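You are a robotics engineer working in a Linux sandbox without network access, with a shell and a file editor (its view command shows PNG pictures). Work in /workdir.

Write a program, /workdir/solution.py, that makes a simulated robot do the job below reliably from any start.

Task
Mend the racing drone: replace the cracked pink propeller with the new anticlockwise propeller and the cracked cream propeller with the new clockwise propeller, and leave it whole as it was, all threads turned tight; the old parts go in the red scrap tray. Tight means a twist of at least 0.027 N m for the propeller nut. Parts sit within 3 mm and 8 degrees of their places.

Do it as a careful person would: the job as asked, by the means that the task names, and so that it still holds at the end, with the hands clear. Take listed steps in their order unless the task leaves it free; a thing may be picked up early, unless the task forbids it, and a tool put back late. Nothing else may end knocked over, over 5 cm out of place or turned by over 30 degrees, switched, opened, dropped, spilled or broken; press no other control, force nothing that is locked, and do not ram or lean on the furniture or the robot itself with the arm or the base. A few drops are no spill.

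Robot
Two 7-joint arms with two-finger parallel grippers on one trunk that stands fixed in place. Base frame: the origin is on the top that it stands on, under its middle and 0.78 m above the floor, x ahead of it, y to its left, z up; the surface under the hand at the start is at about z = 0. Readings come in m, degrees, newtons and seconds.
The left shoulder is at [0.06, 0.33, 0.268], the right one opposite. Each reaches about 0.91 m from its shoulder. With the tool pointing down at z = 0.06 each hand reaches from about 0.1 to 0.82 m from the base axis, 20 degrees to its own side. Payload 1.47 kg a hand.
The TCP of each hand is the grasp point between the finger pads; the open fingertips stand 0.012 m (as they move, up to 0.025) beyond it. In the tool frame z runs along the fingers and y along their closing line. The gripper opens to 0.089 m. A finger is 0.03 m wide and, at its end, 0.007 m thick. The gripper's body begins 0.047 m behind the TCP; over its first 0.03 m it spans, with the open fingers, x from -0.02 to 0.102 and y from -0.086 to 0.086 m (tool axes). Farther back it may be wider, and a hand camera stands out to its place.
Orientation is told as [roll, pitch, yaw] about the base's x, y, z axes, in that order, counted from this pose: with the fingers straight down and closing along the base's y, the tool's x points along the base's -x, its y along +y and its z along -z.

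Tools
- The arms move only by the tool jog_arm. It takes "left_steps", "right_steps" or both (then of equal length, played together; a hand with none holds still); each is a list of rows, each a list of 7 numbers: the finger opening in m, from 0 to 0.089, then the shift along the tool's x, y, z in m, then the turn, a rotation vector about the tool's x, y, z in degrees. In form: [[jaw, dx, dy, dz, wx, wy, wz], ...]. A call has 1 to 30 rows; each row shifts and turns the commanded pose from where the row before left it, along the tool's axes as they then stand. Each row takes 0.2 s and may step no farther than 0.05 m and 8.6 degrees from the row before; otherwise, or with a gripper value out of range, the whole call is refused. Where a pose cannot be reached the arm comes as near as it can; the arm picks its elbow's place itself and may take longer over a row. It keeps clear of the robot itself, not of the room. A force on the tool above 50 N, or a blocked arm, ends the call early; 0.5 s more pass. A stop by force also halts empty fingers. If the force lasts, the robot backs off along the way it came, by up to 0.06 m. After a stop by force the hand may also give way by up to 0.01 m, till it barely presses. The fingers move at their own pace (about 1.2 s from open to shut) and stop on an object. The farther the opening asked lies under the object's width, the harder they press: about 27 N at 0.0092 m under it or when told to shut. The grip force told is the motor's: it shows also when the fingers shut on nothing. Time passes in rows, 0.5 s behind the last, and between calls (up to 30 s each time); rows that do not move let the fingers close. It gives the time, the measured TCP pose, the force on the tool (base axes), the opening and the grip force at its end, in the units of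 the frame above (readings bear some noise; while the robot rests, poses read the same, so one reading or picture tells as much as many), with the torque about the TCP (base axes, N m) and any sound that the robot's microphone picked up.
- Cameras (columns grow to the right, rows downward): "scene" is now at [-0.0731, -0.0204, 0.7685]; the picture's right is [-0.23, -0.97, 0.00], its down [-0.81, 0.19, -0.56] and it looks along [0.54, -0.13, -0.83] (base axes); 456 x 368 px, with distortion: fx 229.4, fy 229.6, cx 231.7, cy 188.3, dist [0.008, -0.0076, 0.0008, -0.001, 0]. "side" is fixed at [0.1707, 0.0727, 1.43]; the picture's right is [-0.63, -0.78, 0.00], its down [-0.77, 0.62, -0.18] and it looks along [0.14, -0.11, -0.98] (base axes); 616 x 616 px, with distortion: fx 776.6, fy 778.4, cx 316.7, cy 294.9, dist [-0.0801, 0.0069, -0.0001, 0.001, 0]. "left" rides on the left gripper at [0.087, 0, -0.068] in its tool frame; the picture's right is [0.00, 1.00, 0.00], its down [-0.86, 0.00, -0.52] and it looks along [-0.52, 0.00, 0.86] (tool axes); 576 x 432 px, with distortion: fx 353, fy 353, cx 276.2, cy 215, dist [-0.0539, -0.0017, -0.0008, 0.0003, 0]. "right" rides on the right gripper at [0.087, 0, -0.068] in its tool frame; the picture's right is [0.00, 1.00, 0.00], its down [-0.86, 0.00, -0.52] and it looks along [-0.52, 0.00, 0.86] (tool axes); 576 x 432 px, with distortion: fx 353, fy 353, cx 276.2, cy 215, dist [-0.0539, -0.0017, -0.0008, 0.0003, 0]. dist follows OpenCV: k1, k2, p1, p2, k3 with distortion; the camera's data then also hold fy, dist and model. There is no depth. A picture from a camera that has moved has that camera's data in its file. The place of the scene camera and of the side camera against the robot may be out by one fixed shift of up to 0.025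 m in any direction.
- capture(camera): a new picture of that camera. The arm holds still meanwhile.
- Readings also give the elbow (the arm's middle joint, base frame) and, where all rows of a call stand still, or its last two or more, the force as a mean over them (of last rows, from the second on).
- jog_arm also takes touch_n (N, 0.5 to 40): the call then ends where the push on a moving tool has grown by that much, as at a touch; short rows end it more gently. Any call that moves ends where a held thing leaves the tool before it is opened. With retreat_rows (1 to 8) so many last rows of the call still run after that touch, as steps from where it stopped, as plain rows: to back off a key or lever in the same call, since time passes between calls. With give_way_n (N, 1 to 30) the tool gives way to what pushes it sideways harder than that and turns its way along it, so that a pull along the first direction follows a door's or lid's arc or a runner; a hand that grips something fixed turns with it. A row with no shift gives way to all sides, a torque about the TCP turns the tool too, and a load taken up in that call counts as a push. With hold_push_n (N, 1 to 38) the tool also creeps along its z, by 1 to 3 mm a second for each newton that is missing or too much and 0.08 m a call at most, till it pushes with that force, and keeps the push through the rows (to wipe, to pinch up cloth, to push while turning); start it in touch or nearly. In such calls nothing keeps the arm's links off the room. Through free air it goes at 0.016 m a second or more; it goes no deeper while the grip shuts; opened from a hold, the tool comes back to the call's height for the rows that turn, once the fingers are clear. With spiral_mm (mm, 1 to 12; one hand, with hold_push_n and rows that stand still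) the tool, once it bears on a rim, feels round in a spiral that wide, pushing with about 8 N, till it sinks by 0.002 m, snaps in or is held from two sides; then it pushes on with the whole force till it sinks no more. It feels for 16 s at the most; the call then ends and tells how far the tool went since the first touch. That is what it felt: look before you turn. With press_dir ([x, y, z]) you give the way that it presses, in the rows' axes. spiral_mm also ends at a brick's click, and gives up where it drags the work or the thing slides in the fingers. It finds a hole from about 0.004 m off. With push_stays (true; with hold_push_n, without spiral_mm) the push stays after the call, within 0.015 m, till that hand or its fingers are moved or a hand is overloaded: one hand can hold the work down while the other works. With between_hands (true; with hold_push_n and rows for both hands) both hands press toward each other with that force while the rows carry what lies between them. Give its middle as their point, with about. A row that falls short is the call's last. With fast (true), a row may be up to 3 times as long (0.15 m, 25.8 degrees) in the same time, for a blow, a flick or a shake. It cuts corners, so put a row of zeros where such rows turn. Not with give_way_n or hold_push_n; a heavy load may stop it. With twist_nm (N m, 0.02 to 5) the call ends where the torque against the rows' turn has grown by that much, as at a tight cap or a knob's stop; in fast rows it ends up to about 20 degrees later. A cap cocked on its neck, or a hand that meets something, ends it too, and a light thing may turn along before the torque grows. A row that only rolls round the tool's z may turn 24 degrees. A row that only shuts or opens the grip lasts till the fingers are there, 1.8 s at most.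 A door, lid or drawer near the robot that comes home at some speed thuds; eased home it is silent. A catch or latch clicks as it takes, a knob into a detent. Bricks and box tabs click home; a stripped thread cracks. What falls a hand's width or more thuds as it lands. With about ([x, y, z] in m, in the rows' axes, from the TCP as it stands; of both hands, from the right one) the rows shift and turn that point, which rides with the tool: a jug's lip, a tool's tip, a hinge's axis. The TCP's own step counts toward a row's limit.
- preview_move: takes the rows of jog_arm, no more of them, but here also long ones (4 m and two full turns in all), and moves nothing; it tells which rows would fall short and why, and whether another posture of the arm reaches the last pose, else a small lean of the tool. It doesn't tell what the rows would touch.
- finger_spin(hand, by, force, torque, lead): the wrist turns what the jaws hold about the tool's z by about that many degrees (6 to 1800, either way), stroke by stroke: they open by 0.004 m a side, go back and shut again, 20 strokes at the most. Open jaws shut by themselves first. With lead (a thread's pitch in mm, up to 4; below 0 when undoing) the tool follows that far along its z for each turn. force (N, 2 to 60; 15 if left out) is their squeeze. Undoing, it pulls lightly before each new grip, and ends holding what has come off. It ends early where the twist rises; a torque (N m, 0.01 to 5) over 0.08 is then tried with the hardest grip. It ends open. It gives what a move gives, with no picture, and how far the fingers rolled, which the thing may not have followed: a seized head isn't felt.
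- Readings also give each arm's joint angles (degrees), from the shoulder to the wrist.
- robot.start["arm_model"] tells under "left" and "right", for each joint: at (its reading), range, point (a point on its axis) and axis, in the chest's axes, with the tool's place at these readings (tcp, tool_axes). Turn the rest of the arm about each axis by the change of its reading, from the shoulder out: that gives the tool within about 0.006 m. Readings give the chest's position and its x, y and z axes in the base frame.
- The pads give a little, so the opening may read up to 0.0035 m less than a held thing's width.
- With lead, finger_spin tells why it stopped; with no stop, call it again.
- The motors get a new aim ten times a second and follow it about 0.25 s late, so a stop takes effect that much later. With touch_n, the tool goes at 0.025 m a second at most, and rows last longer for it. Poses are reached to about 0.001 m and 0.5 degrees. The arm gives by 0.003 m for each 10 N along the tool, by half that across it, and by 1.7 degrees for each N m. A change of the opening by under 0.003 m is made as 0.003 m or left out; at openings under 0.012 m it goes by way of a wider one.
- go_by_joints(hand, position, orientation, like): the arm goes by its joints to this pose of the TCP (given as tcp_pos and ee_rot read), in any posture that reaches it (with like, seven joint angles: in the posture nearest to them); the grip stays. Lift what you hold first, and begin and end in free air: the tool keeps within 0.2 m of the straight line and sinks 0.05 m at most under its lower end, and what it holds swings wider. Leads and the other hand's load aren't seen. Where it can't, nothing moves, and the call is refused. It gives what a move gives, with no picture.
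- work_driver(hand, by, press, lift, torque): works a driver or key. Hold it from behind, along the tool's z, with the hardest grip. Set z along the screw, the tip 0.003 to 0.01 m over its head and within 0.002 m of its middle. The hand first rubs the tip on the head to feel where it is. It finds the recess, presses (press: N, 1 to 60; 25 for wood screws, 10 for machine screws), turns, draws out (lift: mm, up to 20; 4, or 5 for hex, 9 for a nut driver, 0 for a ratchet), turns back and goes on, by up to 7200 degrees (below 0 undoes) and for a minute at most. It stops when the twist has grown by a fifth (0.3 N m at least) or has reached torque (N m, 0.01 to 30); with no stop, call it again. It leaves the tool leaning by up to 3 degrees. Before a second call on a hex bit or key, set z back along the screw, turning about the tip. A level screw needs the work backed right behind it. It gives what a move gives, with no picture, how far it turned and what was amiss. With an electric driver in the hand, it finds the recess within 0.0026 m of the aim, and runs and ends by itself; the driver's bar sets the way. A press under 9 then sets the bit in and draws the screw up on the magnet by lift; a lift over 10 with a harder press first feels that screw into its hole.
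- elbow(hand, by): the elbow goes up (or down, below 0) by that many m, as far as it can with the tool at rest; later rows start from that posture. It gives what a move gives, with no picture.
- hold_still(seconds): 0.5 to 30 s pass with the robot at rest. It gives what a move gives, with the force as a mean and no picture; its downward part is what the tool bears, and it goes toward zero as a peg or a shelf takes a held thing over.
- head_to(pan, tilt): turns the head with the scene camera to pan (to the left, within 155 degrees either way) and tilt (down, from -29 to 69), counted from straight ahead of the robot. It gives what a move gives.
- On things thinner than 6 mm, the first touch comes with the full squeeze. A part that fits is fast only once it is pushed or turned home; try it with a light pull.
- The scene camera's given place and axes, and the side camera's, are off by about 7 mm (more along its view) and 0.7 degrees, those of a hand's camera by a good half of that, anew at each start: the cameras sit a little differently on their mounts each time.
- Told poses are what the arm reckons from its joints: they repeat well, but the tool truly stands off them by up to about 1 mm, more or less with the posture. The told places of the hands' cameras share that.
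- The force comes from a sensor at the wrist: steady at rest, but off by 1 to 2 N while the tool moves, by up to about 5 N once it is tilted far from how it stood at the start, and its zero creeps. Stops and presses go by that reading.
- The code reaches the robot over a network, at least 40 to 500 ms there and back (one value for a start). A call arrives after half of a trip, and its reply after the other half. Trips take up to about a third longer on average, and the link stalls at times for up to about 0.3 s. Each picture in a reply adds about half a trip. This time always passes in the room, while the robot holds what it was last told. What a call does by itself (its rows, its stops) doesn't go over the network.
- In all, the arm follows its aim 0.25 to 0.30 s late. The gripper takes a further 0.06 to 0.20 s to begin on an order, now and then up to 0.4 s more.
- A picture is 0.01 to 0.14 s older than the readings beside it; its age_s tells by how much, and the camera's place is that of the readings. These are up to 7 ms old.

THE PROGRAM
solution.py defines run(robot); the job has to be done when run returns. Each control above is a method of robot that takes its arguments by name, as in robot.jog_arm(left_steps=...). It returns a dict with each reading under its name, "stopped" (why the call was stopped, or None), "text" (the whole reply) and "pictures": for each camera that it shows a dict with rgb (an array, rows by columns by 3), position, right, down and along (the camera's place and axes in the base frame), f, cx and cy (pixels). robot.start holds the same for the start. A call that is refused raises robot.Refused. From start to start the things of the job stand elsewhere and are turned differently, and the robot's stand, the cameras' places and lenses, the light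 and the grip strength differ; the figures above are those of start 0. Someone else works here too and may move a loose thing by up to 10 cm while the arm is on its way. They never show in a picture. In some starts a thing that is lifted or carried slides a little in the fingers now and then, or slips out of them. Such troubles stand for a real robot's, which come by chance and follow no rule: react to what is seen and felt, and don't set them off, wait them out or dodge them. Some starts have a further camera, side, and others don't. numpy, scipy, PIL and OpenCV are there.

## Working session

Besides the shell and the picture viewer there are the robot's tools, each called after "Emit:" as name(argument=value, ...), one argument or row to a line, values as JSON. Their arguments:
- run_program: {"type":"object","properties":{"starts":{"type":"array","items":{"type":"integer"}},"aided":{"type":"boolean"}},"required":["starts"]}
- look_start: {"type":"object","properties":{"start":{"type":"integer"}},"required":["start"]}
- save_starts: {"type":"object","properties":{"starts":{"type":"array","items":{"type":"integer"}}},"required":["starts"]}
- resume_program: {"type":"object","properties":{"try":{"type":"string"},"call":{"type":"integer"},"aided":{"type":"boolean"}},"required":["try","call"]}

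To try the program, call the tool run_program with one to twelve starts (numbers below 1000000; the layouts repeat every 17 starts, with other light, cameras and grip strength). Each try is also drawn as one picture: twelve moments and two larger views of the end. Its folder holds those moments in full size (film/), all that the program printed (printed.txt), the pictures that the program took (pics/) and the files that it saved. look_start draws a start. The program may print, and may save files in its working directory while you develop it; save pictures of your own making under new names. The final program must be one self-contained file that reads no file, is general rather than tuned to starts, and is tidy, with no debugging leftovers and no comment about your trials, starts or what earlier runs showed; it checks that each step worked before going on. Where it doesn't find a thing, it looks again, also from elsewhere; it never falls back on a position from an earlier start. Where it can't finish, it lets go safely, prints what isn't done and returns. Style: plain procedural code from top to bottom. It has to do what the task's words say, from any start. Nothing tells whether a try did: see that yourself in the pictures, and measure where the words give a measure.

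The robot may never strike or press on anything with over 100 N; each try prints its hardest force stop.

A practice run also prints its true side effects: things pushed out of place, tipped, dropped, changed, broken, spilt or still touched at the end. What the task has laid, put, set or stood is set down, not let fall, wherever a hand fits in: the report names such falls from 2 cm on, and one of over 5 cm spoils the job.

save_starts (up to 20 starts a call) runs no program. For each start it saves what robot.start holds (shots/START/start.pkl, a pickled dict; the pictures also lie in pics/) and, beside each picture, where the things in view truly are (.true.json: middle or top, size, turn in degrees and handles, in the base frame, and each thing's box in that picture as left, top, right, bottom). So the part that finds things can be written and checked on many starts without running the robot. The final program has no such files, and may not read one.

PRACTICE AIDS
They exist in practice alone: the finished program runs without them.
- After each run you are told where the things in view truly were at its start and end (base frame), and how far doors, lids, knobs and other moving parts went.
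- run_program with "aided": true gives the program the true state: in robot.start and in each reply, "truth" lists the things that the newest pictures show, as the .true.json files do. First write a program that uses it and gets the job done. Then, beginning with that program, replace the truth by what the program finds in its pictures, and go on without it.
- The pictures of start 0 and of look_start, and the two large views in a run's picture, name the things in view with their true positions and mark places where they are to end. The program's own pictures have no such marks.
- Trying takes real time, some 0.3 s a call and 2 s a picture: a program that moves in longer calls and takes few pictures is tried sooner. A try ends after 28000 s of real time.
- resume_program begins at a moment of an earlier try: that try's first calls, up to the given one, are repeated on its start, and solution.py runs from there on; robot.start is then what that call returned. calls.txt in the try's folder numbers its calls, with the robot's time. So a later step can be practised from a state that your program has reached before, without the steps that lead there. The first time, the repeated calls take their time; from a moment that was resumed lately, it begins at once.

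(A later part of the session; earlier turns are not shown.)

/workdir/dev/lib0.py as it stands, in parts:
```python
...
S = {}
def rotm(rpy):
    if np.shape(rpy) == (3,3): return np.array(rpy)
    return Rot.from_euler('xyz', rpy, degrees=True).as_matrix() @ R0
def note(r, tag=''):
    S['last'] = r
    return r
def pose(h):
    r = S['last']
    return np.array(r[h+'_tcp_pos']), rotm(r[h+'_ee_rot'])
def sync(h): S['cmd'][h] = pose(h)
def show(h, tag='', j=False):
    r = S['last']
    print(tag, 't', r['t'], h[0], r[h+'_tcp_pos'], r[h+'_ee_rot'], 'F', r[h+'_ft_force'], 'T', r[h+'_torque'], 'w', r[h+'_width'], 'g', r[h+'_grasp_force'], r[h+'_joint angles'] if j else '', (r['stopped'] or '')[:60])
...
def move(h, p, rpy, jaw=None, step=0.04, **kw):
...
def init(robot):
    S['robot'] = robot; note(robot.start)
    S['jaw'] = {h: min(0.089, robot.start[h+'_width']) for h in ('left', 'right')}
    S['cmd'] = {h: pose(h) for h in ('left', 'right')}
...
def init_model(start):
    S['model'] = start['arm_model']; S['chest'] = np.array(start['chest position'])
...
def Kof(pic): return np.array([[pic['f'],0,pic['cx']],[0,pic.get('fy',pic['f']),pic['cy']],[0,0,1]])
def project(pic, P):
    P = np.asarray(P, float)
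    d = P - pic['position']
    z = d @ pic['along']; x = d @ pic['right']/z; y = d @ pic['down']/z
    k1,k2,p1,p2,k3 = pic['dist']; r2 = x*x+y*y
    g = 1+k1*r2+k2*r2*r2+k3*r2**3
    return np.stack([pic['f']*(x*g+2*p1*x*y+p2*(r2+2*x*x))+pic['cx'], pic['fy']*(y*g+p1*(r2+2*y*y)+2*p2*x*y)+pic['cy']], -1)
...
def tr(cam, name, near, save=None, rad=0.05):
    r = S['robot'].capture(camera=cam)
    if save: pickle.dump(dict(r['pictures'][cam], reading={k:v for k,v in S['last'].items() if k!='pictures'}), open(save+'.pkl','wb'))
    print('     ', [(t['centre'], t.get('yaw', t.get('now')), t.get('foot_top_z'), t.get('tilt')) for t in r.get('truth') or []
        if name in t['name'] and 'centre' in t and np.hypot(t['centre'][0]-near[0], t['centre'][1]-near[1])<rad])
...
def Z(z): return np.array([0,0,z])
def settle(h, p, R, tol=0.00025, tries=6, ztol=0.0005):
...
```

Emit:
run_program(
  starts=[0,8,16],
  aided=true,
)

```text
start 0: the program ran to its end; ended at 60 s after 40 calls; force stops 0; side effects: none; picture: runs/024_start0/film.png
truly, at the start (base frame, m): clockwise propeller middle [0.461, -0.05, 0.035], turned -90.0 degrees; anticlockwise propeller middle [0.52, 0.27, 0.024], turned -70.0 degrees; anticlockwise propeller middle [0.332, -0.046, 0.035], turned -90.0 degrees; clockwise propeller middle [0.561, 0.146, 0.024], turned -70.0 degrees; propeller nut middle [0.472, -0.056, 0.041], turned -90.0 degrees; propeller nut middle [0.473, -0.234, 0.041], turned -90.0 degrees; propeller nut middle [0.336, -0.058, 0.041], turned -90.0 degrees; propeller nut middle [0.339, -0.237, 0.041], turned -90.0 degrees; cracked pink propeller middle [0.483, -0.238, 0.035], turned -90.0 degrees; cracked cream propeller middle [0.346, -0.228, 0.035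], turned -90.0 degrees; red scrap tray top [0.295, -0.505, 0.004], turned -90.0 degrees; soldering iron middle [0.663, -0.542, 0.113], turned -91.0 degrees; red scrap tray middle [0.295, -0.505, 0.013], turned -90.0 degrees; soldering iron cord middle [0.485, -0.627, 0.037]; coiled cable middle [0.688, -0.394, 0.467], turned -4.0 degrees; drinking glass middle [0.605, -0.438, 0.052], turned -90.0 degrees
truly, at the end (base frame, m): clockwise propeller middle [0.461, -0.05, 0.035], turned -90.0 degrees; anticlockwise propeller middle [0.52, 0.27, 0.024], turned -70.0 degrees; anticlockwise propeller middle [0.332, -0.046, 0.035], turned -90.0 degrees; clockwise propeller middle [0.561, 0.146, 0.024], turned -70.0 degrees; propeller nut middle [0.472, -0.056, 0.041], turned -90.0 degrees; propeller nut middle [0.473, -0.234, 0.041], turned -90.0 degrees; propeller nut middle [0.336, -0.058, 0.041], turned -90.0 degrees; cracked pink propeller middle [0.483, -0.238, 0.035], turned -90.0 degrees; cracked cream propeller middle [0.346, -0.228, 0.035], turned -90.0 degrees; red scrap tray top [0.295, -0.505, 0.004], turned -90.0 degrees; propeller stand middle [0.521, 0.199, 0.015], turned -70.0 degrees; first screw box lid middle [0.555, 0.012, 0.01], turned to -0.0 degrees (shut 0.0, open 150.0); second screw box lid middle [0.555, -0.028, 0.01], turned to -0.0 degrees (shut 0.0, open 150.0); flux tub middle [0.665, 0.004, 0.009], turned -90.0 degrees; rear right motor middle [0.472, -0.056, 0.022], turned to -0.0 degrees (shut 0.0, open 360.0); spare nut middle [0.384, 0.227, 0.006], turned -43.0 degrees
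truly, parts that move: battery connector turns from 0 (shut) to 82 (open) degrees: 67.1 at the start, 67.1 to 67.1 on the way, 67.1 at the end; front left motor turns from 0 (shut) to 360 (open) degrees: -0 at the start, -0 to -0 on the way, -0 at the end; rear left motor turns from 0 (shut) to 360 (open) degrees: -0 at the start, -0 to -0 on the way, -0 at the end; rear right motor turns from 0 (shut) to 360 (open) degrees: -0 at the start, -0 to -0 on the way, -0 at the end; front right motor turns from 0 (shut) to 360 (open) degrees: -0 at the start, -0 to -0 on the way, -0 at the end; first screw box lid turns from 0 (shut) to 150 (open) degrees: -0 at the start, -0 to -0 on the way, -0 at the end; second screw box lid turns from 0 (shut) to 150 (open) degrees: -0 at the start, -0 to -0 on the way, -0 at the end
tray t 51.6 r [0.2996, -0.4663, 0.196] [-0.2, 31.0, 83.1] F [-0.1, -0.1, 0.0] T [0.01, -0.02, 0.01] w 0.0296 g 0.1 [-27.7, -44.6, 19.9, 162.8, -20.2, 58.0, 94.5] 
stand t 54.5 r [0.4552, 0.1594, 0.2368] [0.0, 31.2, -128.8] F [-0.4, -0.1, -0.6] T [0.04, -0.08, -0.02] w 0.0296 g 0.1 [50.8, 12.0, 0.3, 113.4, 0.1, 23.4, -0.3] 
np t 56.4 r [0.4958, 0.2387, 0.0864] [0.0, 31.2, -127.3] F [-0.2, 0.0, -0.4] T [0.03, -0.05, -0.02] w 0.0889 g 0.1 [51.7, 41.2, 0.9, 95.5, -1.6, 12.1, 1.0] 
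nc t 59.1 r [0.5319, 0.1193, 0.0871] [0.0, 31.5, -136.3] F [-0.4, 0.3, -0.5] T [-0.01, -0.06, -0.05] w 0.0889 g 0.0 [43.3, 31.1, 0.3, 113.6, -0.2, 3.8, 0.0]

start 8: the program ran to its end; ended at 61 s after 40 calls; force stops 0; side effects: none; picture: runs/024_start8/film.png
truly, at the start (base frame, m): clockwise propeller middle [0.411, 0.0, 0.035], turned -90.0 degrees; anticlockwise propeller middle [0.485, 0.321, 0.024], turned -102.0 degrees; anticlockwise propeller middle [0.282, 0.004, 0.035], turned -90.0 degrees; clockwise propeller middle [0.455, 0.194, 0.024], turned -102.0 degrees; propeller nut middle [0.422, -0.006, 0.041], turned -90.0 degrees; propeller nut middle [0.423, -0.184, 0.041], turned -90.0 degrees; propeller nut middle [0.286, -0.008, 0.041], turned -90.0 degrees; propeller nut middle [0.289, -0.187, 0.041], turned -90.0 degrees; cracked pink propeller middle [0.433, -0.188, 0.035], turned -90.0 degrees; cracked cream propeller middle [0.296, -0.178, 0.035], turned -90.0 degrees; red scrap tray top [0.245, -0.455, 0.004], turned -90.0 degrees; coiled cable middle [0.638, -0.344, 0.467], turned -4.0 degrees; drinking glass middle [0.555, -0.388, 0.052], turned -90.0 degrees; soldering iron middle [0.613, -0.492, 0.113], turned -91.0 degrees; rear left motor middle [0.423, -0.184, 0.022], turned to -0.0 degrees (shut 0.0, open 360.0); hex driver middle [0.672, -0.261, 0.094], turned -100.0 degrees
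truly, at the end (base frame, m): clockwise propeller middle [0.411, 0.0, 0.035], turned -90.0 degrees; anticlockwise propeller middle [0.485, 0.321, 0.024], turned -102.0 degrees; anticlockwise propeller middle [0.282, 0.004, 0.035], turned -90.0 degrees; clockwise propeller middle [0.455, 0.194, 0.024], turned -102.0 degrees; propeller nut middle [0.422, -0.006, 0.041], turned -90.0 degrees; propeller nut middle [0.423, -0.184, 0.041], turned -90.0 degrees; propeller nut middle [0.286, -0.008, 0.041], turned -90.0 degrees; propeller nut middle [0.289, -0.187, 0.041], turned -90.0 degrees; cracked pink propeller middle [0.433, -0.188, 0.035], turned -90.0 degrees; cracked cream propeller middle [0.296, -0.178, 0.035], turned -90.0 degrees; red scrap tray top [0.245, -0.455, 0.004], turned -90.0 degrees; propeller stand middle [0.448, 0.26, 0.015], turned -102.0 degrees; first screw box lid middle [0.505, 0.062, 0.01], turned to -0.0 degrees (shut 0.0, open 150.0); spare nut middle [0.334, 0.277, 0.006], turned -43.0 degrees; spare nut middle [0.313, 0.262, 0.006], turned -67.0 degrees; second screw box lid middle [0.505, 0.022, 0.01], turned to -0.0 degrees (shut 0.0, open 150.0)
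truly, parts that move: rear left motor turns from 0 (shut) to 360 (open) degrees: -0 at the start, -0 to -0 on the way, -0 at the end; battery connector turns from 0 (shut) to 82 (open) degrees: 67.1 at the start, 67.1 to 67.1 on the way, 67.1 at the end; front left motor turns from 0 (shut) to 360 (open) degrees: -0 at the start, -0 to -0 on the way, -0 at the end; first screw box lid turns from 0 (shut) to 150 (open) degrees: -0 at the start, -0 to -0 on the way, -0 at the end; second screw box lid turns from 0 (shut) to 150 (open) degrees: -0 at the start, -0 to -0 on the way, -0 at the end
tray t 51.4 r [0.2476, -0.416, 0.1967] [0.0, 31.2, 85.8] F [0.1, 0.1, 0.2] T [0.0, 0.02, -0.01] w 0.0297 g 0.0 [-15.0, -63.4, 22.7, 169.9, -11.6, 71.8, 93.5] 
stand t 54.5 r [0.4079, 0.2077, 0.2362] [-0.1, 31.2, -123.1] F [0.2, 0.1, 0.3] T [-0.02, 0.03, 0.01] w 0.0297 g 0.0 [58.0, 14.0, -1.0, 110.7, 0.6, 24.1, -0.3] 
np t 56.4 r [0.4635, 0.288, 0.0867] [0.0, 31.2, -123.0] F [-0.2, -0.1, 0.3] T [-0.01, -0.01, 0.0] w 0.0888 g 0.0 [56.8, 44.9, 0.1, 88.8, 0.2, 15.2, -0.3] 
nc t 59.4 r [0.4307, 0.162, 0.0865] [0.3, 31.3, -126.8] F [0.4, 0.0, 0.1] T [-0.01, 0.05, 0.02] w 0.0888 g 0.1 [53.7, 26.1, -0.6, 121.9, 0.3, 0.6, -0.2]

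start 16: the program ran to its end; ended at 59 s after 40 calls; force stops 0; side effects: none; picture: runs/024_start16/film.png
truly, at the start (base frame, m): clockwise propeller middle [0.411, -0.2, 0.035], turned -90.0 degrees; anticlockwise propeller middle [0.451, 0.123, 0.024], turned -70.0 degrees; anticlockwise propeller middle [0.282, -0.196, 0.035], turned -90.0 degrees; clockwise propeller middle [0.491, -0.001, 0.024], turned -70.0 degrees; propeller nut middle [0.422, -0.206, 0.041], turned -90.0 degrees; propeller nut middle [0.423, -0.384, 0.041], turned -90.0 degrees; propeller nut middle [0.286, -0.208, 0.041], turned -90.0 degrees; propeller nut middle [0.289, -0.387, 0.041], turned -90.0 degrees; cracked pink propeller middle [0.433, -0.388, 0.035], turned -90.0 degrees; cracked cream propeller middle [0.296, -0.378, 0.035], turned -90.0 degrees; red scrap tray top [0.245, -0.655, 0.004], turned -90.0 degrees; coiled cable middle [0.638, -0.544, 0.467], turned -4.0 degrees; propeller stand middle [0.451, 0.052, 0.015], turned -70.0 degrees; spare nut middle [0.313, 0.062, 0.006], turned -67.0 degrees; spare nut middle [0.334, 0.077, 0.006], turned -43.0 degrees; rear right motor middle [0.422, -0.206, 0.022], turned to -0.0 degrees (shut 0.0, open 360.0)
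truly, at the end (base frame, m): clockwise propeller middle [0.411, -0.2, 0.035], turned -90.0 degrees; anticlockwise propeller middle [0.451, 0.123, 0.024], turned -70.0 degrees; anticlockwise propeller middle [0.282, -0.196, 0.035], turned -90.0 degrees; clockwise propeller middle [0.491, -0.001, 0.024], turned -70.0 degrees; propeller nut middle [0.422, -0.206, 0.041], turned -90.0 degrees; propeller nut middle [0.423, -0.384, 0.041], turned -90.0 degrees; propeller nut middle [0.286, -0.208, 0.041], turned -90.0 degrees; propeller nut middle [0.289, -0.387, 0.041], turned -90.0 degrees; cracked pink propeller middle [0.433, -0.388, 0.035], turned -90.0 degrees; cracked cream propeller middle [0.296, -0.378, 0.035], turned -90.0 degrees; red scrap tray top [0.245, -0.655, 0.004], turned -90.0 degrees; propeller stand middle [0.451, 0.052, 0.015], turned -70.0 degrees; first screw box lid middle [0.505, -0.137, 0.01], turned to -0.0 degrees (shut 0.0, open 150.0); second screw box lid middle [0.505, -0.177, 0.01], turned to -0.0 degrees (shut 0.0, open 150.0); spare nut middle [0.334, 0.077, 0.006], turned -43.0 degrees; spare nut middle [0.313, 0.062, 0.006], turned -67.0 degrees
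truly, parts that move: rear right motor turns from 0 (shut) to 360 (open) degrees: -0 at the start, -0 to -0 on the way, -0 at the end; battery connector turns from 0 (shut) to 82 (open) degrees: 67.1 at the start, 67.1 to 67.1 on the way, 67.1 at the end; front left motor turns from 0 (shut) to 360 (open) degrees: -0 at the start, -0 to -0 on the way, -0 at the end; front right motor turns from 0 (shut) to 360 (open) degrees: -0 at the start, -0 to -0 on the way, -0 at the end; rear left motor turns from 0 (shut) to 360 (open) degrees: -0 at the start, -0 to -0 on the way, -0 at the end; first screw box lid turns from 0 (shut) to 150 (open) degrees: -0 at the start, -0 to -0 on the way, -0 at the end; second screw box lid turns from 0 (shut) to 150 (open) degrees: -0 at the start, -0 to -0 on the way, -0 at the end
tray t 51.1 r [0.2646, -0.6215, 0.1963] [0.0, 31.2, 59.7] F [0.2, 1.0, -0.9] T [-0.17, 0.06, 0.01] w 0.0296 g 0.0 [-54.3, -24.6, 14.7, 150.6, -32.0, 51.9, 99.4] 
stand t 54.0 r [0.4027, 0.0124, 0.2373] [0.2, 31.2, -134.9] F [0.1, -1.4, 1.2] T [0.11, 0.06, 0.08] w 0.0296 g 0.1 [44.0, -14.6, 1.0, 143.7, 0.3, 19.7, -0.3] 
np t 55.8 r [0.4258, 0.0937, 0.0868] [0.0, 31.0, -130.8] F [-0.2, -1.3, 1.1] T [0.11, 0.01, 0.06] w 0.0888 g 0.1 [48.0, 18.5, 0.4, 134.5, -4.7, -4.0, 3.9] 
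nc t 58.3 r [0.4605, -0.025, 0.0865] [0.0, 31.2, -142.5] F [0.3, -1.6, 1.3] T [0.15, 0.1, 0.11] w 0.0888 g 0.1 [36.8, 11.2, -0.6, 146.4, -5.1, -8.8, 4.0]
```

```bash
cd /workdir; D=runs/024_start8; python3 dev/mont.py $D/{survey,k0,k1,k3,ptop,pv0,pv1,ctop,cv0,tray,stand,np2}.pkl -c 3
```

```text
(no output)
```

View /workdir/view/m.png

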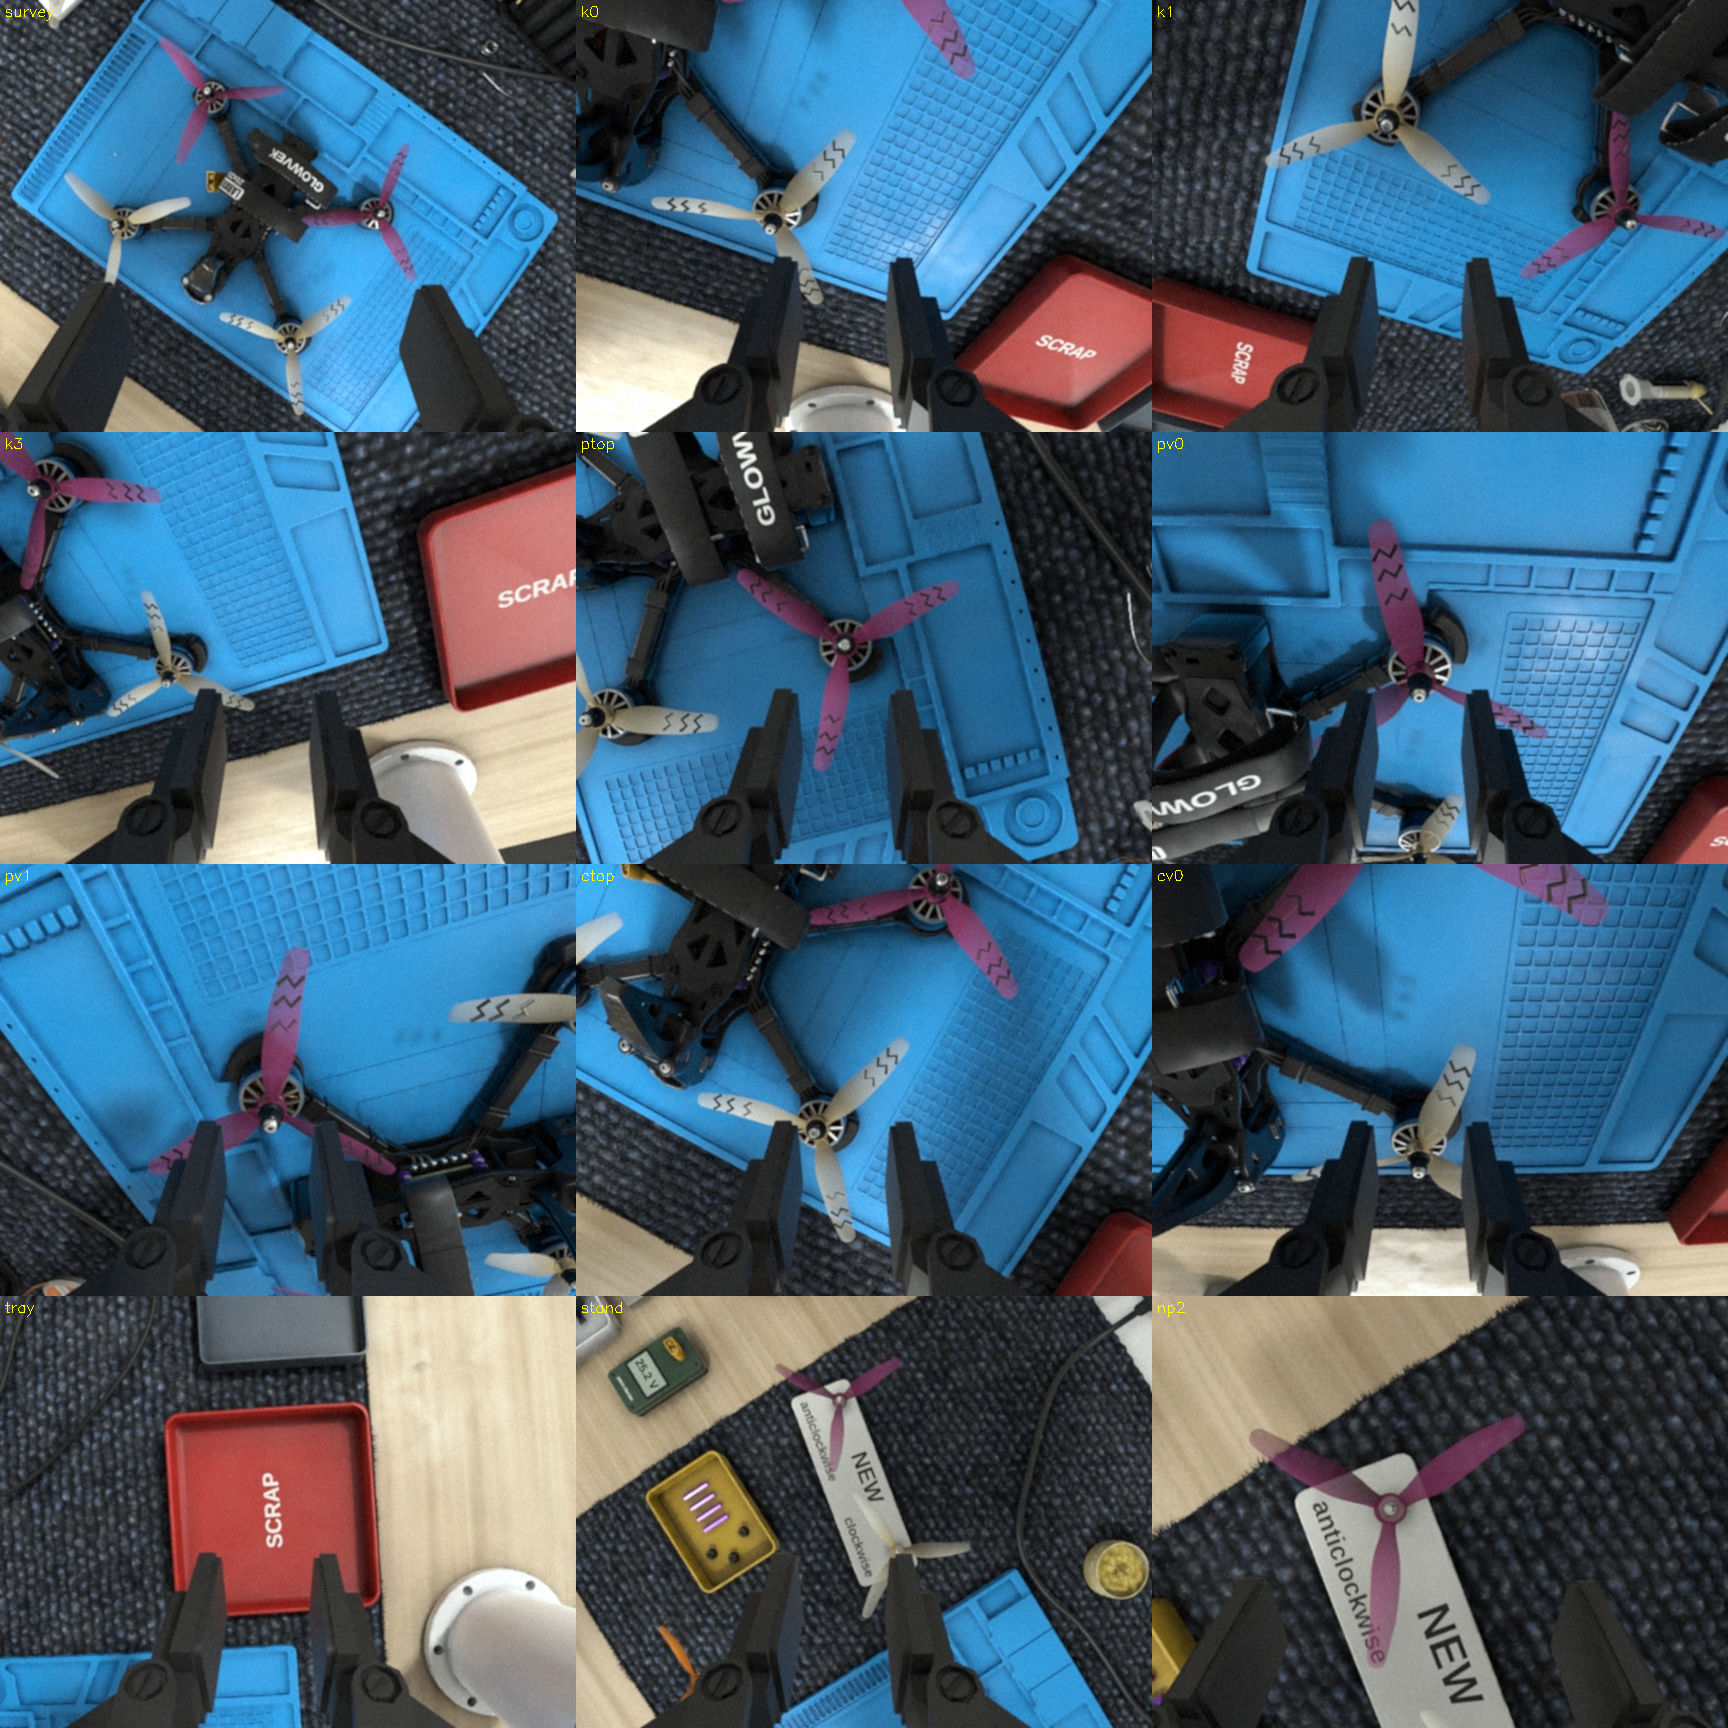

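```bash
cd /workdir; cat > dev/cal.py <<'E'
import sys; sys.path.insert(0,'dev')
from lib0 import *
from scipy.optimize import least_squares
def load(d,n): return pickle.load(open(f'{d}/{n}.pkl','rb'))
def corrected(pic, x):
    A = np.column_stack([pic['right'],pic['down'],pic['along']])
    B = A @ Rot.from_rotvec(x[3:6]).as_matrix()
    return dict(pic, position=pic['position']+A@x[:3], right=B[:,0], down=B[:,1], along=B[:,2])
def rays(pic, uv):
    xy = cv2.undistortPoints(np.asarray(uv,float).reshape(-1,1,2),Kof(pic),np.array(pic['dist']))[:,0]
    return xy[:,:1]*pic['right']+xy[:,1:]*pic['down']+pic['along']
def top(pic, c, z, half, res):
    g = np.arange(-half, half+res/2, res)
    X, Y = np.meshgrid(c[0]+g, c[1]+g)
    P = np.stack([X,Y,np.full_like(X,z)],-1)
    uv = project(pic, P).astype(np.float32)
    d = P-pic['position']; front = d@pic['along'] > 0.6*np.linalg.norm(d,axis=-1)
    ok = front&(uv[...,0]>1)&(uv[...,0]<574)&(uv[...,1]>1)&(uv[...,1]<430)
    return cv2.remap(pic['rgb'].astype(np.float32), uv[...,0], uv[...,1], cv2.INTER_CUBIC), ok, P
def matches(pics, x, c, res, patch, reach):
    views=[]
    for p in pics:
        p=corrected(p,x)
        im,ok,P = top(p,c,0.003,0.2,res)
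        g=np.log(np.clip(im.sum(2),0,None)+60); g=cv2.GaussianBlur(g,(0,0),1.0)-cv2.GaussianBlur(g,(0,0),5)
        ok=cv2.erode(ok.astype(np.uint8),np.ones((2*patch+1,)*2,np.uint8),borderValue=0)
        views.append((p,g,ok,P))
    out=[]
    m=patch+reach
    for i in range(len(pics)):
        for j in range(i+1,len(pics)):
            (p,g,ok,P),(q,h,ok2,_)=views[i],views[j]
            mask=ok&ok2; mask[:m]=mask[-m:]=0; mask[:,:m]=mask[:,-m:]=0
            pts=cv2.goodFeaturesToTrack(np.clip(g,-.08,.08),120,0.02,patch,mask=mask,blockSize=7)
            A,B=[],[]
            for u,v in ([] if pts is None else pts[:,0].astype(int)):
                s=cv2.matchTemplate(h[v-m:v+m+1,u-m:u+m+1],g[v-patch:v+patch+1,u-patch:u+patch+1],cv2.TM_CCOEFF_NORMED)
                _,best,_,(a,b)=cv2.minMaxLoc(s)
                if best<0.6 or not(0<a<2*reach and 0<b<2*reach): continue
                da=0.5*(s[b,a-1]-s[b,a+1])/(s[b,a-1]-2*best+s[b,a+1]); db=0.5*(s[b-1,a]-s[b+1,a])/(s[b-1,a]-2*best+s[b+1,a])
                A.append(P[v,u]); B.append(P[v,u]+res*np.array([a+da-reach,b+db-reach,0]))
            if A: out.append((i,j,project(p,np.array(A)),project(q,np.array(B))))
    return out
def resid(x,pics,M,noise,relief=0.0015):
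    cp=[corrected(p,x) for p in pics]; r=[]
    for i,j,a,b in M:
        d,e=rays(cp[i],a),rays(cp[j],b); d=d/d[:,2:]; e=e/e[:,2:]
        gap=(cp[i]['position']+d*(0.003-cp[i]['position'][2])-cp[j]['position']-e*(0.003-cp[j]['position'][2]))[:,:2]
        s=(d-e)[:,:2]; n=np.linalg.norm(s,axis=1); s=s/n[:,None]
        r+=[(gap*s).sum(1)/np.hypot(noise,relief*n),(gap[:,0]*s[:,1]-gap[:,1]*s[:,0])/noise]
    return np.concatenate(r)
def calib(pics,c,verbose=False):
    x=np.zeros(6)
    for res,patch,reach,noise in ((0.001,16,22,0.001),(0.0005,14,6,0.0002)):
        M=matches(pics,x,c,res,patch,reach)
        for scale in (4,1):
            x=least_squares(lambda x:np.r_[resid(x,pics,M,noise),x[:3]/0.01,x[3:]/0.02],x,loss='cauchy',f_scale=scale,x_scale=[.001]*3+[.005]*3).x
        r=resid(x,pics,M,noise)
        if verbose: print('   n',len(r)//2,'med',np.median(np.abs(r)).round(2),'x',(x[:3]*1000).round(2),np.degrees(x[3:]).round(2))
    return x
if __name__=='__main__':
    import glob
    for d in sorted(glob.glob('runs/024_*')):
        off=load(d,'off'); c=off+[0.39,-0.25,0]
        p=load(d,'k0'); r=p['reading']; R=rotm(r['right_ee_rot']); print(d,p['f'],p['cx'],p['cy'],(R.T@(p['position']-r['right_tcp_pos'])).round(4),(R.T@p['along']).round(3))
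        for names in (['survey','k0','k1','k2','k3'],['ptop','pv0','pv1','ctop','cv0','cv1'],['survey','k0','k1','k2','k3','ptop','pv0','pv1','ctop','cv0','cv1']):
            t=time.time(); x=calib([load(d,n) for n in names],c,True); print('  t',round(time.time()-t,1))
        np.save(d+'/x.npy',x)
E
python3 dev/cal.py
```

```text
runs/024_start0 353.0 276.2 215.0 [ 0.0872 -0.0011 -0.0665] [-0.517  0.001  0.856]
   n 435 med 1.03 x [-0.44  1.21  5.29] [ 0.4   0.02 -0.23]
   n 468 med 0.92 x [-0.59  1.64  4.88] [ 0.45  0.09 -0.24]
  t 1.2
   n 173 med 1.87 x [ 0.58 -4.53  8.72] [-0.88 -0.16  0.26]
   n 376 med 0.52 x [-0.29 -1.44  7.71] [ 0.13 -0.03  0.08]
  t 1.4
   n 1477 med 1.71 x [-0.25 -0.96  6.75] [ 0.18 -0.03 -0.06]
   n 1585 med 1.15 x [-0.2  -1.26  7.15] [ 0.19 -0.06 -0.  ]
  t 4.3
runs/024_start16 353.0 276.2 215.0 [ 0.0859  0.0007 -0.0667] [-0.516  0.002  0.856]
   n 436 med 1.02 x [ 1.6  -1.03  3.08] [ 0.53 -0.18 -0.42]
   n 494 med 1.15 x [ 0.57 -0.36  3.44] [ 0.62  0.04 -0.48]
  t 1.1
   n 209 med 1.75 x [ 0.72 -5.75  5.2 ] [-0.22 -0.06  0.05]
   n 465 med 0.77 x [ 1.49 -3.64  4.24] [ 0.34 -0.23 -0.04]
  t 1.2
   n 1449 med 1.72 x [ 1.35 -2.8   3.42] [ 0.38 -0.18 -0.08]
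   n 1885 med 1.37 x [ 1.37 -3.41  3.97] [ 0.35 -0.21  0.01]
  t 4.1
runs/024_start8 353.0 276.2 215.0 [ 0.0873  0.0005 -0.066 ] [-0.517  0.002  0.856]
   n 446 med 1.0 x [ 2.71  2.78 -0.41] [ 0.04  0.16 -0.65]
   n 449 med 0.86 x [ 2.34  3.68 -0.59] [ 0.16  0.28 -0.71]
  t 1.1
   n 224 med 2.36 x [2.14 0.1  2.1 ] [-0.17  0.19 -0.35]
   n 314 med 0.74 x [2.31 1.56 1.77] [ 0.2   0.15 -0.46]
  t 1.4
   n 1595 med 1.79 x [2.65 0.42 1.11] [-0.18  0.16 -0.57]
   n 1321 med 1.64 x [2.33 0.48 1.14] [-0.15  0.22 -0.55]
  t 4.8
```

```bash
cd /workdir; cat > dev/c2.py <<'E'
from cal import *
np.set_printoptions(suppress=True,linewidth=200)
names=['survey','k0','k1','k2','k3','ptop','pv0','pv1','ctop','cv0','cv1']
d='runs/024_start8'
for n in names:
    p=load(d,n); r=p['reading']; R=rotm(r['right_ee_rot']); print(n,p['age_s'],(1000*R.T@(p['position']-r['right_tcp_pos'])).round(1),(R.T@p['along']).round(4),(R.T@p['right']).round(4), r['right_joint angles'], r['right_tcp_pos'])
E
cd dev; sed -i "s#d='runs#d='../runs#" c2.py; python3 c2.py
```

```text
survey 0.108 [ 86.6   1.2 -66.3] [-0.5178 -0.0003  0.8555] [-0.0011  1.     -0.0002] [34.6, -50.3, 0.9, 167.3, 1.3, 32.0, -0.9] [0.3379, -0.1328, 0.2366]
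k0 0.112 [ 87.3   0.5 -66. ] [-0.5166  0.0023  0.8562] [ 0.0005  1.     -0.0023] [25.7, -29.7, -2.5, 161.6, -1.4, 48.2, 0.8] [0.3189, -0.2174, 0.1306]
k1 0.088 [ 85.9   0.8 -66.7] [-0.5182 -0.0014  0.8553] [-0.0026  1.      0.    ] [43.3, -31.5, -20.7, 161.4, -14.3, 49.3, -78.8] [0.3187, -0.2167, 0.1299]
k2 0.095 [ 87.3  -0.9 -66.6] [-0.517  -0.0002  0.856 ] [-0.0005  0.9999 -0.0001] [9.4, -30.6, 15.1, 161.6, 10.3, 48.6, 82.0] [0.3189, -0.2168, 0.1296]
k3 0.109 [ 87.6   0.  -66.3] [-0.5162 -0.0001  0.8564] [-0.0014  1.     -0.0008] [12.9, -39.6, -1.5, 160.6, -0.9, 58.9, 33.6] [0.3186, -0.2772, 0.1707]
ptop 0.086 [ 85.6   0.8 -66.8] [-0.5172  0.0006  0.8559] [-0.0009  1.     -0.0011] [68.9, -29.4, -67.9, 158.6, 6.8, 23.8, -79.3] [0.4133, -0.2221, 0.1125]
pv0 0.107 [ 87.5   0.9 -66.4] [-0.5173  0.0018  0.8558] [ 0.0008  1.     -0.0016] [48.7, -0.5, -26.9, 143.9, -0.4, 36.6, 20.3] [0.4236, -0.1839, 0.0853]
pv1 0.085 [ 86.   -1.  -66.4] [-0.5167 -0.0007  0.8562] [-0.0007  1.      0.0004] [44.8, -0.7, -23.0, 144.3, -0.4, 36.2, 130.4] [0.4231, -0.1841, 0.0852]
ctop 0.103 [ 86.4   1.1 -66.3] [-0.5173  0.0005  0.8559] [ 0.0005  1.     -0.0003] [64.0, -86.8, -65.5, 181.2, -79.9, 65.3, 41.7] [0.2945, -0.2057, 0.1185]
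cv0 0.112 [ 87.8   0.6 -66.5] [-0.5161 -0.0003  0.8565] [0.0006 1.     0.0008] [104.1, -57.7, -77.9, 150.7, -56.3, 70.6, 70.9] [0.3261, -0.188, 0.0871]
cv1 0.099 [ 86.4  -1.  -66.4] [-0.5173 -0.0016  0.8558] [-0.0006  1.0001  0.0014] [91.4, -31.9, -68.0, 154.0, -34.4, 51.8, 163.8] [0.3256, -0.1885, 0.0871]
```

```bash
cd /workdir; cat > dev/c3.py <<'E'
import sys; sys.path.insert(0,'dev')
from cal import *
import cal
np.set_printoptions(suppress=True,linewidth=200)
names=['survey','k0','k1','k2','k3','ptop','pv0','pv1','ctop','cv0','cv1']
A0=np.array([[0,1,0],[-0.8561,0,-0.5168],[-0.5168,0,0.8561]]).T
def fromtcp(p):
    r=p['reading']; R=rotm(r['right_ee_rot']); B=R@A0
    return dict(p,position=r['right_tcp_pos']+R@[0.0867,0,-0.068],right=B[:,0],down=B[:,1],along=B[:,2])
if __name__=='__main__':
  for d in ('runs/024_start8','runs/024_start0','runs/024_start16'):
    off=load(d,'off'); c=off+[0.39,-0.25,0]
    P=[load(d,n) for n in names]; Q=[fromtcp(p) for p in P]
    print(d); print(np.array([(p['position']-q['position'])*1000 for p,q in zip(P,Q)]).round(1).T)
    for tag,pics in (('cam',P),('tcp',Q)):
        x=calib(pics,c)
        M=matches(pics,x,c,0.0005,14,8)
        def mod(y): return [dict(p,f=p['f']*(1+y[6]),fy=p['fy']*(1+y[6]),cx=p['cx']+y[7],cy=p['cy']+y[8]) for p in pics]
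        for w in (1e-6,1):
            o=least_squares(lambda y:np.r_[resid(y,mod(y),M,0.0002),y[6]/(0.1*w),y[7:9]/(50*w)],np.r_[x,0,0,0],loss='cauchy',x_scale=[.001]*3+[.005]*3+[0.01,2,2])
            y=o.x; print(tag,np.median(np.abs(o.fun)).round(2),(y[:3]*1000).round(2),np.degrees(y[3:6]).round(2),y[6:].round(3))
E
python3 dev/c3.py
```

```text
runs/024_start8
[[ 1.3  0.7  1.1  1.   0.9  0.7  0.8  1.1  0.9  0.9  0.8]
 [-0.5 -0.2 -0.4 -0.2 -0.3 -0.5 -0.8  0.3 -0.7 -0.6 -0. ]
 [-1.5 -2.  -1.3 -1.4 -1.7 -1.6 -1.6 -1.5 -1.7 -1.7 -1.7]]
cam 1.93 [2.32 0.5  1.15] [-0.15  0.23 -0.55] [ 0. -0. -0.]
cam 1.62 [ 2.37 -0.38 -0.89] [-0.02  0.2  -0.53] [ 0.009 -0.084 -2.42 ]
tcp 1.57 [2.64 0.73 0.87] [-0.12  0.15 -0.54] [0. 0. 0.]
tcp 1.55 [ 2.72  0.55 -0.13] [-0.32  0.15 -0.53] [0.005 0.156 0.97 ]
runs/024_start0
[[ 0.4  0.3  0.8  0.8  0.3  0.5  0.3  0.7  0.7  0.9  0.3]
 [ 1.1  1.2  0.8  1.3  1.2  1.1  1.1  1.1  1.3  1.   1.5]
 [-1.6 -1.5 -1.6 -1.6 -1.4 -1.6 -1.7 -1.6 -1.8 -1.8 -1.5]]
cam 1.29 [-0.17 -1.3   7.23] [ 0.19 -0.07  0.  ] [-0. -0. -0.]
cam 1.23 [-0.3  -1.34  7.41] [ 0.28 -0.14  0.02] [-0.001 -0.736 -0.595]
tcp 1.37 [-0.32 -1.66  8.07] [ 0.13 -0.05  0.05] [ 0. -0. -0.]
tcp 1.37 [-0.45 -1.74  7.77] [ 0.12 -0.1   0.06] [ 0.001 -0.574 -0.135]
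runs/024_start16
[[-1.2 -1.  -0.9 -0.7 -1.1 -0.9 -1.4 -0.9 -0.8 -1.1 -1. ]
 [-0.4 -0.4 -0.4 -0.2 -0.2 -0.  -0.2 -0.5 -0.6 -0.6 -0.3]
 [-1.6 -1.4 -1.5 -1.5 -1.6 -1.4 -1.5 -1.3 -1.2 -1.4 -1.8]]
cam 1.55 [ 1.44 -3.46  4.09] [ 0.35 -0.22 -0.  ] [ 0.  0. -0.]
cam 1.51 [ 1.39 -3.68  3.36] [ 0.34 -0.21 -0.02] [ 0.004 -0.087 -0.359]
tcp 1.24 [ 1.54 -3.49  4.48] [ 0.33 -0.26  0.12] [ 0. -0. -0.]
tcp 1.13 [ 1.3  -3.85  3.3 ] [ 0.3  -0.32  0.11] [ 0.006 -0.855 -0.528]
```

```bash
cd /workdir; cat > dev/c4.py <<'E'
import sys; sys.path.insert(0,'dev')
from c3 import *
def shifted(p,e):
    Rr=Rot.from_rotvec(e[3:]).as_matrix(); t=np.array(p['reading']['right_tcp_pos'])
    return dict(p,position=t+Rr@(p['position']-t)+e[:3],right=Rr@p['right'],down=Rr@p['down'],along=Rr@p['along'])
for d in ('runs/024_start8','runs/024_start0'):
    off=load(d,'off'); c=off+[0.39,-0.25,0]
    pics=[load(d,n) for n in names]
    x=calib(pics,c)
    M=matches(pics,x,c,0.0005,14,8)
    n=len(pics)
    def mod(y): return [shifted(p,y[6+6*i:12+6*i]) for i,p in enumerate(pics)]
    sig=np.tile([.0005]*3+[.002]*3,n)
    o=least_squares(lambda y:np.r_[resid(y,mod(y),M,0.0002),y[6:]/sig],np.r_[x,np.zeros(6*n)],loss='soft_l1',f_scale=0.7,x_scale=np.r_[[.001]*3,[.005]*3,sig],max_nfev=30)
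    y=o.x; print(d,np.median(np.abs(o.fun)).round(2),(y[:3]*1000).round(2),np.degrees(y[3:6]).round(2))
    for i in range(n): print(names[i].ljust(7),(y[6+6*i:9+6*i]*1000).round(2),np.degrees(y[9+6*i:12+6*i]).round(2),pics[i]['reading']['right_joint angles'])
E
time python3 dev/c4.py
```

```text
runs/024_start8 0.09 [ -6.44  -9.53 196.63] [-0.16  0.09 -0.38]
survey  [ -48.4   -74.63 -115.43] [-0.07  0.08  0.05] [34.6, -50.3, 0.9, 167.3, 1.3, 32.0, -0.9]
k0      [17.4  34.76 -7.1 ] [ 0.04 -0.04  0.07] [25.7, -29.7, -2.5, 161.6, -1.4, 48.2, 0.8]
k1      [ 3.82 49.64 -7.2 ] [0.1  0.01 0.19] [43.3, -31.5, -20.7, 161.4, -14.3, 49.3, -78.8]
k2      [ 1.63 20.55 -6.72] [ 0.05 -0.02 -0.03] [9.4, -30.6, 15.1, 161.6, 10.3, 48.6, 82.0]
k3      [ 12.02  80.2  -44.64] [ 0.07 -0.08 -0.  ] [12.9, -39.6, -1.5, 160.6, -0.9, 58.9, 33.6]
ptop    [-90.53  -5.8    0.06] [-0.05  0.03 -0.07] [68.9, -29.4, -67.9, 158.6, 6.8, 23.8, -79.3]
pv0     [-81.53  -0.84  34.68] [-0.03  0.03 -0.02] [48.7, -0.5, -26.9, 143.9, -0.4, 36.6, 20.3]
pv1     [-105.     -5.81   34.75] [-0.07  0.06 -0.05] [44.8, -0.7, -23.0, 144.3, -0.4, 36.2, 130.4]
ctop    [-0.02 -0.75 -1.35] [-0.06  0.03  0.05] [64.0, -86.8, -65.5, 181.2, -79.9, 65.3, 41.7]
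cv0     [22.03  3.19 30.92] [ 0.01 -0.01 -0.03] [104.1, -57.7, -77.9, 150.7, -56.3, 70.6, 70.9]
cv1     [-0.75 -0.06 33.67] [-0.    0.08 -0.04] [91.4, -31.9, -68.0, 154.0, -34.4, 51.8, 163.8]
runs/024_start0 0.1 [ -9.25  -5.6  191.96] [-0.   -0.22  0.17]
survey  [ -52.33  -70.48 -112.61] [-0.1   0.07  0.04] [25.2, -44.7, 0.3, 164.7, 0.0, 29.0, 0.3]
k0      [11.49 31.51 -8.53] [ 0.05 -0.05  0.  ] [16.0, -22.0, -4.9, 156.1, -2.3, 45.8, 1.7]
k1      [ 0.05 54.32 -8.65] [0.16 0.07 0.18] [30.5, -23.2, -19.6, 155.9, -10.4, 46.5, -82.0]
k2      [-12.19  20.07  -8.69] [-0.    0.13 -0.04] [-0.7, -22.5, 12.5, 156.1, 6.8, 45.9, 84.9]
k3      [  2.02  75.64 -45.73] [ 0.01 -0.05 -0.08] [4.3, -28.2, -3.8, 153.3, -2.0, 54.8, 35.6]
ptop    [-92.58  -0.47   0.34] [-0.02  0.05 -0.01] [67.7, -7.9, -70.7, 145.3, 39.8, 37.6, -110.4]
pv0     [-85.68  -2.91  31.79] [-0.03  0.01  0.02] [51.0, 6.2, -37.8, 137.3, 6.2, 38.0, 15.4]
pv1     [-115.94   -2.17   31.77] [-0.08  0.01 -0.06] [62.5, 7.4, -49.2, 137.4, 9.2, 38.0, 123.1]
ctop    [15.01 -0.34 -1.28] [-0.02 -0.02  0.  ] [44.5, -106.3, -85.3, 181.2, -88.6, 76.7, 9.3]
cv0     [30.16  0.23 30.29] [0.03 0.06 0.04] [96.4, -74.8, -77.2, 152.5, -69.9, 83.3, 73.8]
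cv1     [ 0.52 -0.03 31.23] [ 0.07  0.02 -0.02] [89.6, -51.8, -74.9, 154.3, -57.1, 63.3, 175.0]
real	0m29.301s
user	0m36.291s
sys	0m0.956s
```

```bash
cd /workdir; cat > dev/c4.py <<'E'
import sys; sys.path.insert(0,'dev')
from c3 import *
def shifted(p,e):
    Rr=Rot.from_rotvec(e[3:]).as_matrix(); t=np.array(p['reading']['right_tcp_pos'])
    return dict(p,position=t+Rr@(p['position']-t)+e[:3],right=Rr@p['right'],down=Rr@p['down'],along=Rr@p['along'])
def resid2(x,pics,M,noise=0.3,relief=0.0015):
    cp=[corrected(p,x) for p in pics]; r=[]
    for i,j,a,b in M:
        d,e=rays(cp[i],a),rays(cp[j],b); d=d/d[:,2:]; e=e/e[:,2:]
        hi,hj=0.003-cp[i]['position'][2],0.003-cp[j]['position'][2]
        gap=(cp[i]['position']+d*hi-cp[j]['position']-e*hj)[:,:2]
        s=(d-e)[:,:2]; n=np.linalg.norm(s,axis=1); s=s/n[:,None]
        nz=noise*np.hypot(hi,hj)/353
        r+=[(gap*s).sum(1)/np.hypot(nz,relief*n),(gap[:,0]*s[:,1]-gap[:,1]*s[:,0])/nz]
    return np.concatenate(r)
def soft(r): return np.sign(r)*np.sqrt(np.log1p(r*r))
if __name__=='__main__':
  for d in ('runs/024_start8','runs/024_start0'):
    off=load(d,'off'); c=off+[0.39,-0.25,0]
    pics=[load(d,n) for n in names]
    x=calib(pics,c)
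    M=matches(pics,x,c,0.0005,14,8)
    n=len(pics)
    def mod(y): return [shifted(p,y[6+6*i:12+6*i]) for i,p in enumerate(pics)]
    sig=np.tile([.0003]*3+[.001]*3,n)
    o=least_squares(lambda y:np.r_[soft(resid2(y,mod(y),M)),y[6:]/sig],np.r_[x,np.zeros(6*n)],x_scale=np.r_[[.001]*3,[.005]*3,sig],max_nfev=30)
    y=o.x; print(d,np.median(np.abs(o.fun)).round(2),(y[:3]*1000).round(2),np.degrees(y[3:6]).round(2))
    for i in range(n): print(names[i].ljust(7),(y[6+6*i:9+6*i]*1000).round(2),np.degrees(y[9+6*i:12+6*i]).round(2),pics[i]['reading']['right_joint angles'])
E
time python3 dev/c4.py
```

```text
runs/024_start8 0.66 [ 2.75  0.19 -0.1 ] [-0.38  0.08 -0.39]
survey  [ 0.53 -0.06 -1.1 ] [ 0.02 -0.09  0.16] [34.6, -50.3, 0.9, 167.3, 1.3, 32.0, -0.9]
k0      [-0.41 -0.07  0.47] [0.09 0.03 0.12] [25.7, -29.7, -2.5, 161.6, -1.4, 48.2, 0.8]
k1      [ 0.13 -0.4  -0.71] [0.01 0.21 0.34] [43.3, -31.5, -20.7, 161.4, -14.3, 49.3, -78.8]
k2      [-0.12  0.18  0.19] [ 0.03  0.16 -0.19] [9.4, -30.6, 15.1, 161.6, 10.3, 48.6, 82.0]
k3      [-0.17  0.3   0.26] [ 0.05  0.07 -0.  ] [12.9, -39.6, -1.5, 160.6, -0.9, 58.9, 33.6]
ptop    [0.43 0.35 0.22] [ 0.07  0.06 -0.05] [68.9, -29.4, -67.9, 158.6, 6.8, 23.8, -79.3]
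pv0     [ 0.37  0.24 -0.22] [-0.04  0.03 -0.08] [48.7, -0.5, -26.9, 143.9, -0.4, 36.6, 20.3]
pv1     [-0.12 -0.65 -0.14] [-0.09  0.06 -0.13] [44.8, -0.7, -23.0, 144.3, -0.4, 36.2, 130.4]
ctop    [0.26 0.4  0.22] [0.01 0.01 0.04] [64.0, -86.8, -65.5, 181.2, -79.9, 65.3, 41.7]
cv0     [-0.71 -0.04  0.8 ] [0.02 0.16 0.07] [104.1, -57.7, -77.9, 150.7, -56.3, 70.6, 70.9]
cv1     [-0.19 -0.26  0.65] [ 0.02  0.22 -0.23] [91.4, -31.9, -68.0, 154.0, -34.4, 51.8, 163.8]
runs/024_start0 0.6 [ 0.22 -1.8   6.1 ] [-0.15 -0.19  0.16]
survey  [ 0.85  0.05 -0.68] [-0.08 -0.1   0.14] [25.2, -44.7, 0.3, 164.7, 0.0, 29.0, 0.3]
k0      [-0.31 -0.44  0.33] [0.15 0.07 0.03] [16.0, -22.0, -4.9, 156.1, -2.3, 45.8, 1.7]
k1      [-0.16 -0.3  -0.33] [0.1  0.22 0.24] [30.5, -23.2, -19.6, 155.9, -10.4, 46.5, -82.0]
k2      [0.08 0.17 0.42] [-0.09  0.24 -0.19] [-0.7, -22.5, 12.5, 156.1, 6.8, 45.9, 84.9]
k3      [-0.01  0.09 -0.18] [ 0.04  0.15 -0.1 ] [4.3, -28.2, -3.8, 153.3, -2.0, 54.8, 35.6]
ptop    [ 0.06  0.39 -0.07] [0.12 0.09 0.04] [67.7, -7.9, -70.7, 145.3, 39.8, 37.6, -110.4]
pv0     [-0.01 -0.05 -0.18] [-0.    0.01  0.06] [51.0, 6.2, -37.8, 137.3, 6.2, 38.0, 15.4]
pv1     [-0.3  -0.38  0.01] [-0.03  0.07 -0.15] [62.5, 7.4, -49.2, 137.4, 9.2, 38.0, 123.1]
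ctop    [0.47 0.54 0.19] [ 0.1   0.   -0.04] [44.5, -106.3, -85.3, 181.2, -88.6, 76.7, 9.3]
cv0     [-0.93  0.06  0.47] [0.04 0.17 0.12] [96.4, -74.8, -77.2, 152.5, -69.9, 83.3, 73.8]
cv1     [ 0.26 -0.12  0.92] [ 0.14  0.11 -0.1 ] [89.6, -51.8, -74.9, 154.3, -57.1, 63.3, 175.0]
real	0m27.704s
user	0m34.096s
sys	0m0.979s
```

```bash
cd /workdir; cat > dev/e24.py <<'E'
def circle(h, jaw, r1, turns, n):
    t = np.linspace(0,1,n+1); rad = r1*np.minimum(1, 0.35+t); rad[0]=0
    P = np.c_[rad*np.cos(2*np.pi*turns*t), rad*np.sin(2*np.pi*turns*t)]
    return [[jaw,float(a),float(b),0,0,0,0] for a,b in np.diff(P,axis=0)]
def run(robot):
    init(robot); init_model(robot.start)
    h='right'; S['jaw'][h]=0.004; S['jaw']['left']=0
    M = np.array([0.3378,-0.2384,0])
    for d in [(1.5,0),(0,1.5),(-1.5,0),(0,-1.5),(1.5,1.5)]:
        P = M+np.array([d[0],d[1],0])/1000
        move(h, P+Z(0.0775), [0,0,220]); n=settle(h, P+Z(0.0775), [0,0,220])
        r=move(h, P+Z(0.066), [0,0,220], step=0.001, touch_n=1.5); a=pose(h)[0]; print(d, ((a-M)*1000).round(1), end=''); tr(h,'nut',M)
        if a[2]>0.073:
            r = note(robot.jog_arm(right_steps=circle(h,0.004,0.0018,2,30), hold_push_n=2)); show(h,'  circ'); tr(h,'motor',M); tr(h,'nut',M)
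        sync(h); p,R=pose(h)
        r = note(robot.jog_arm(right_steps=[[0.004,0,0,-0.0001,0,0,-20]]*3)); sync(h); p,R=pose(h)
        r = move(h, [p[0],p[1],0.079], R, step=0.002); show(h,'  up'); tr(h,'nut',M)
        t = [x for x in robot.capture(camera=h)['truth'] if x['name']=='front left motor']; print(t and t[0]['centre'])
        M = np.array([p[0],p[1],0]) if p[2]<0.073 else M
E
cat dev/lib0.py dev/e24.py > solution.py
```

```text
(no output)
```

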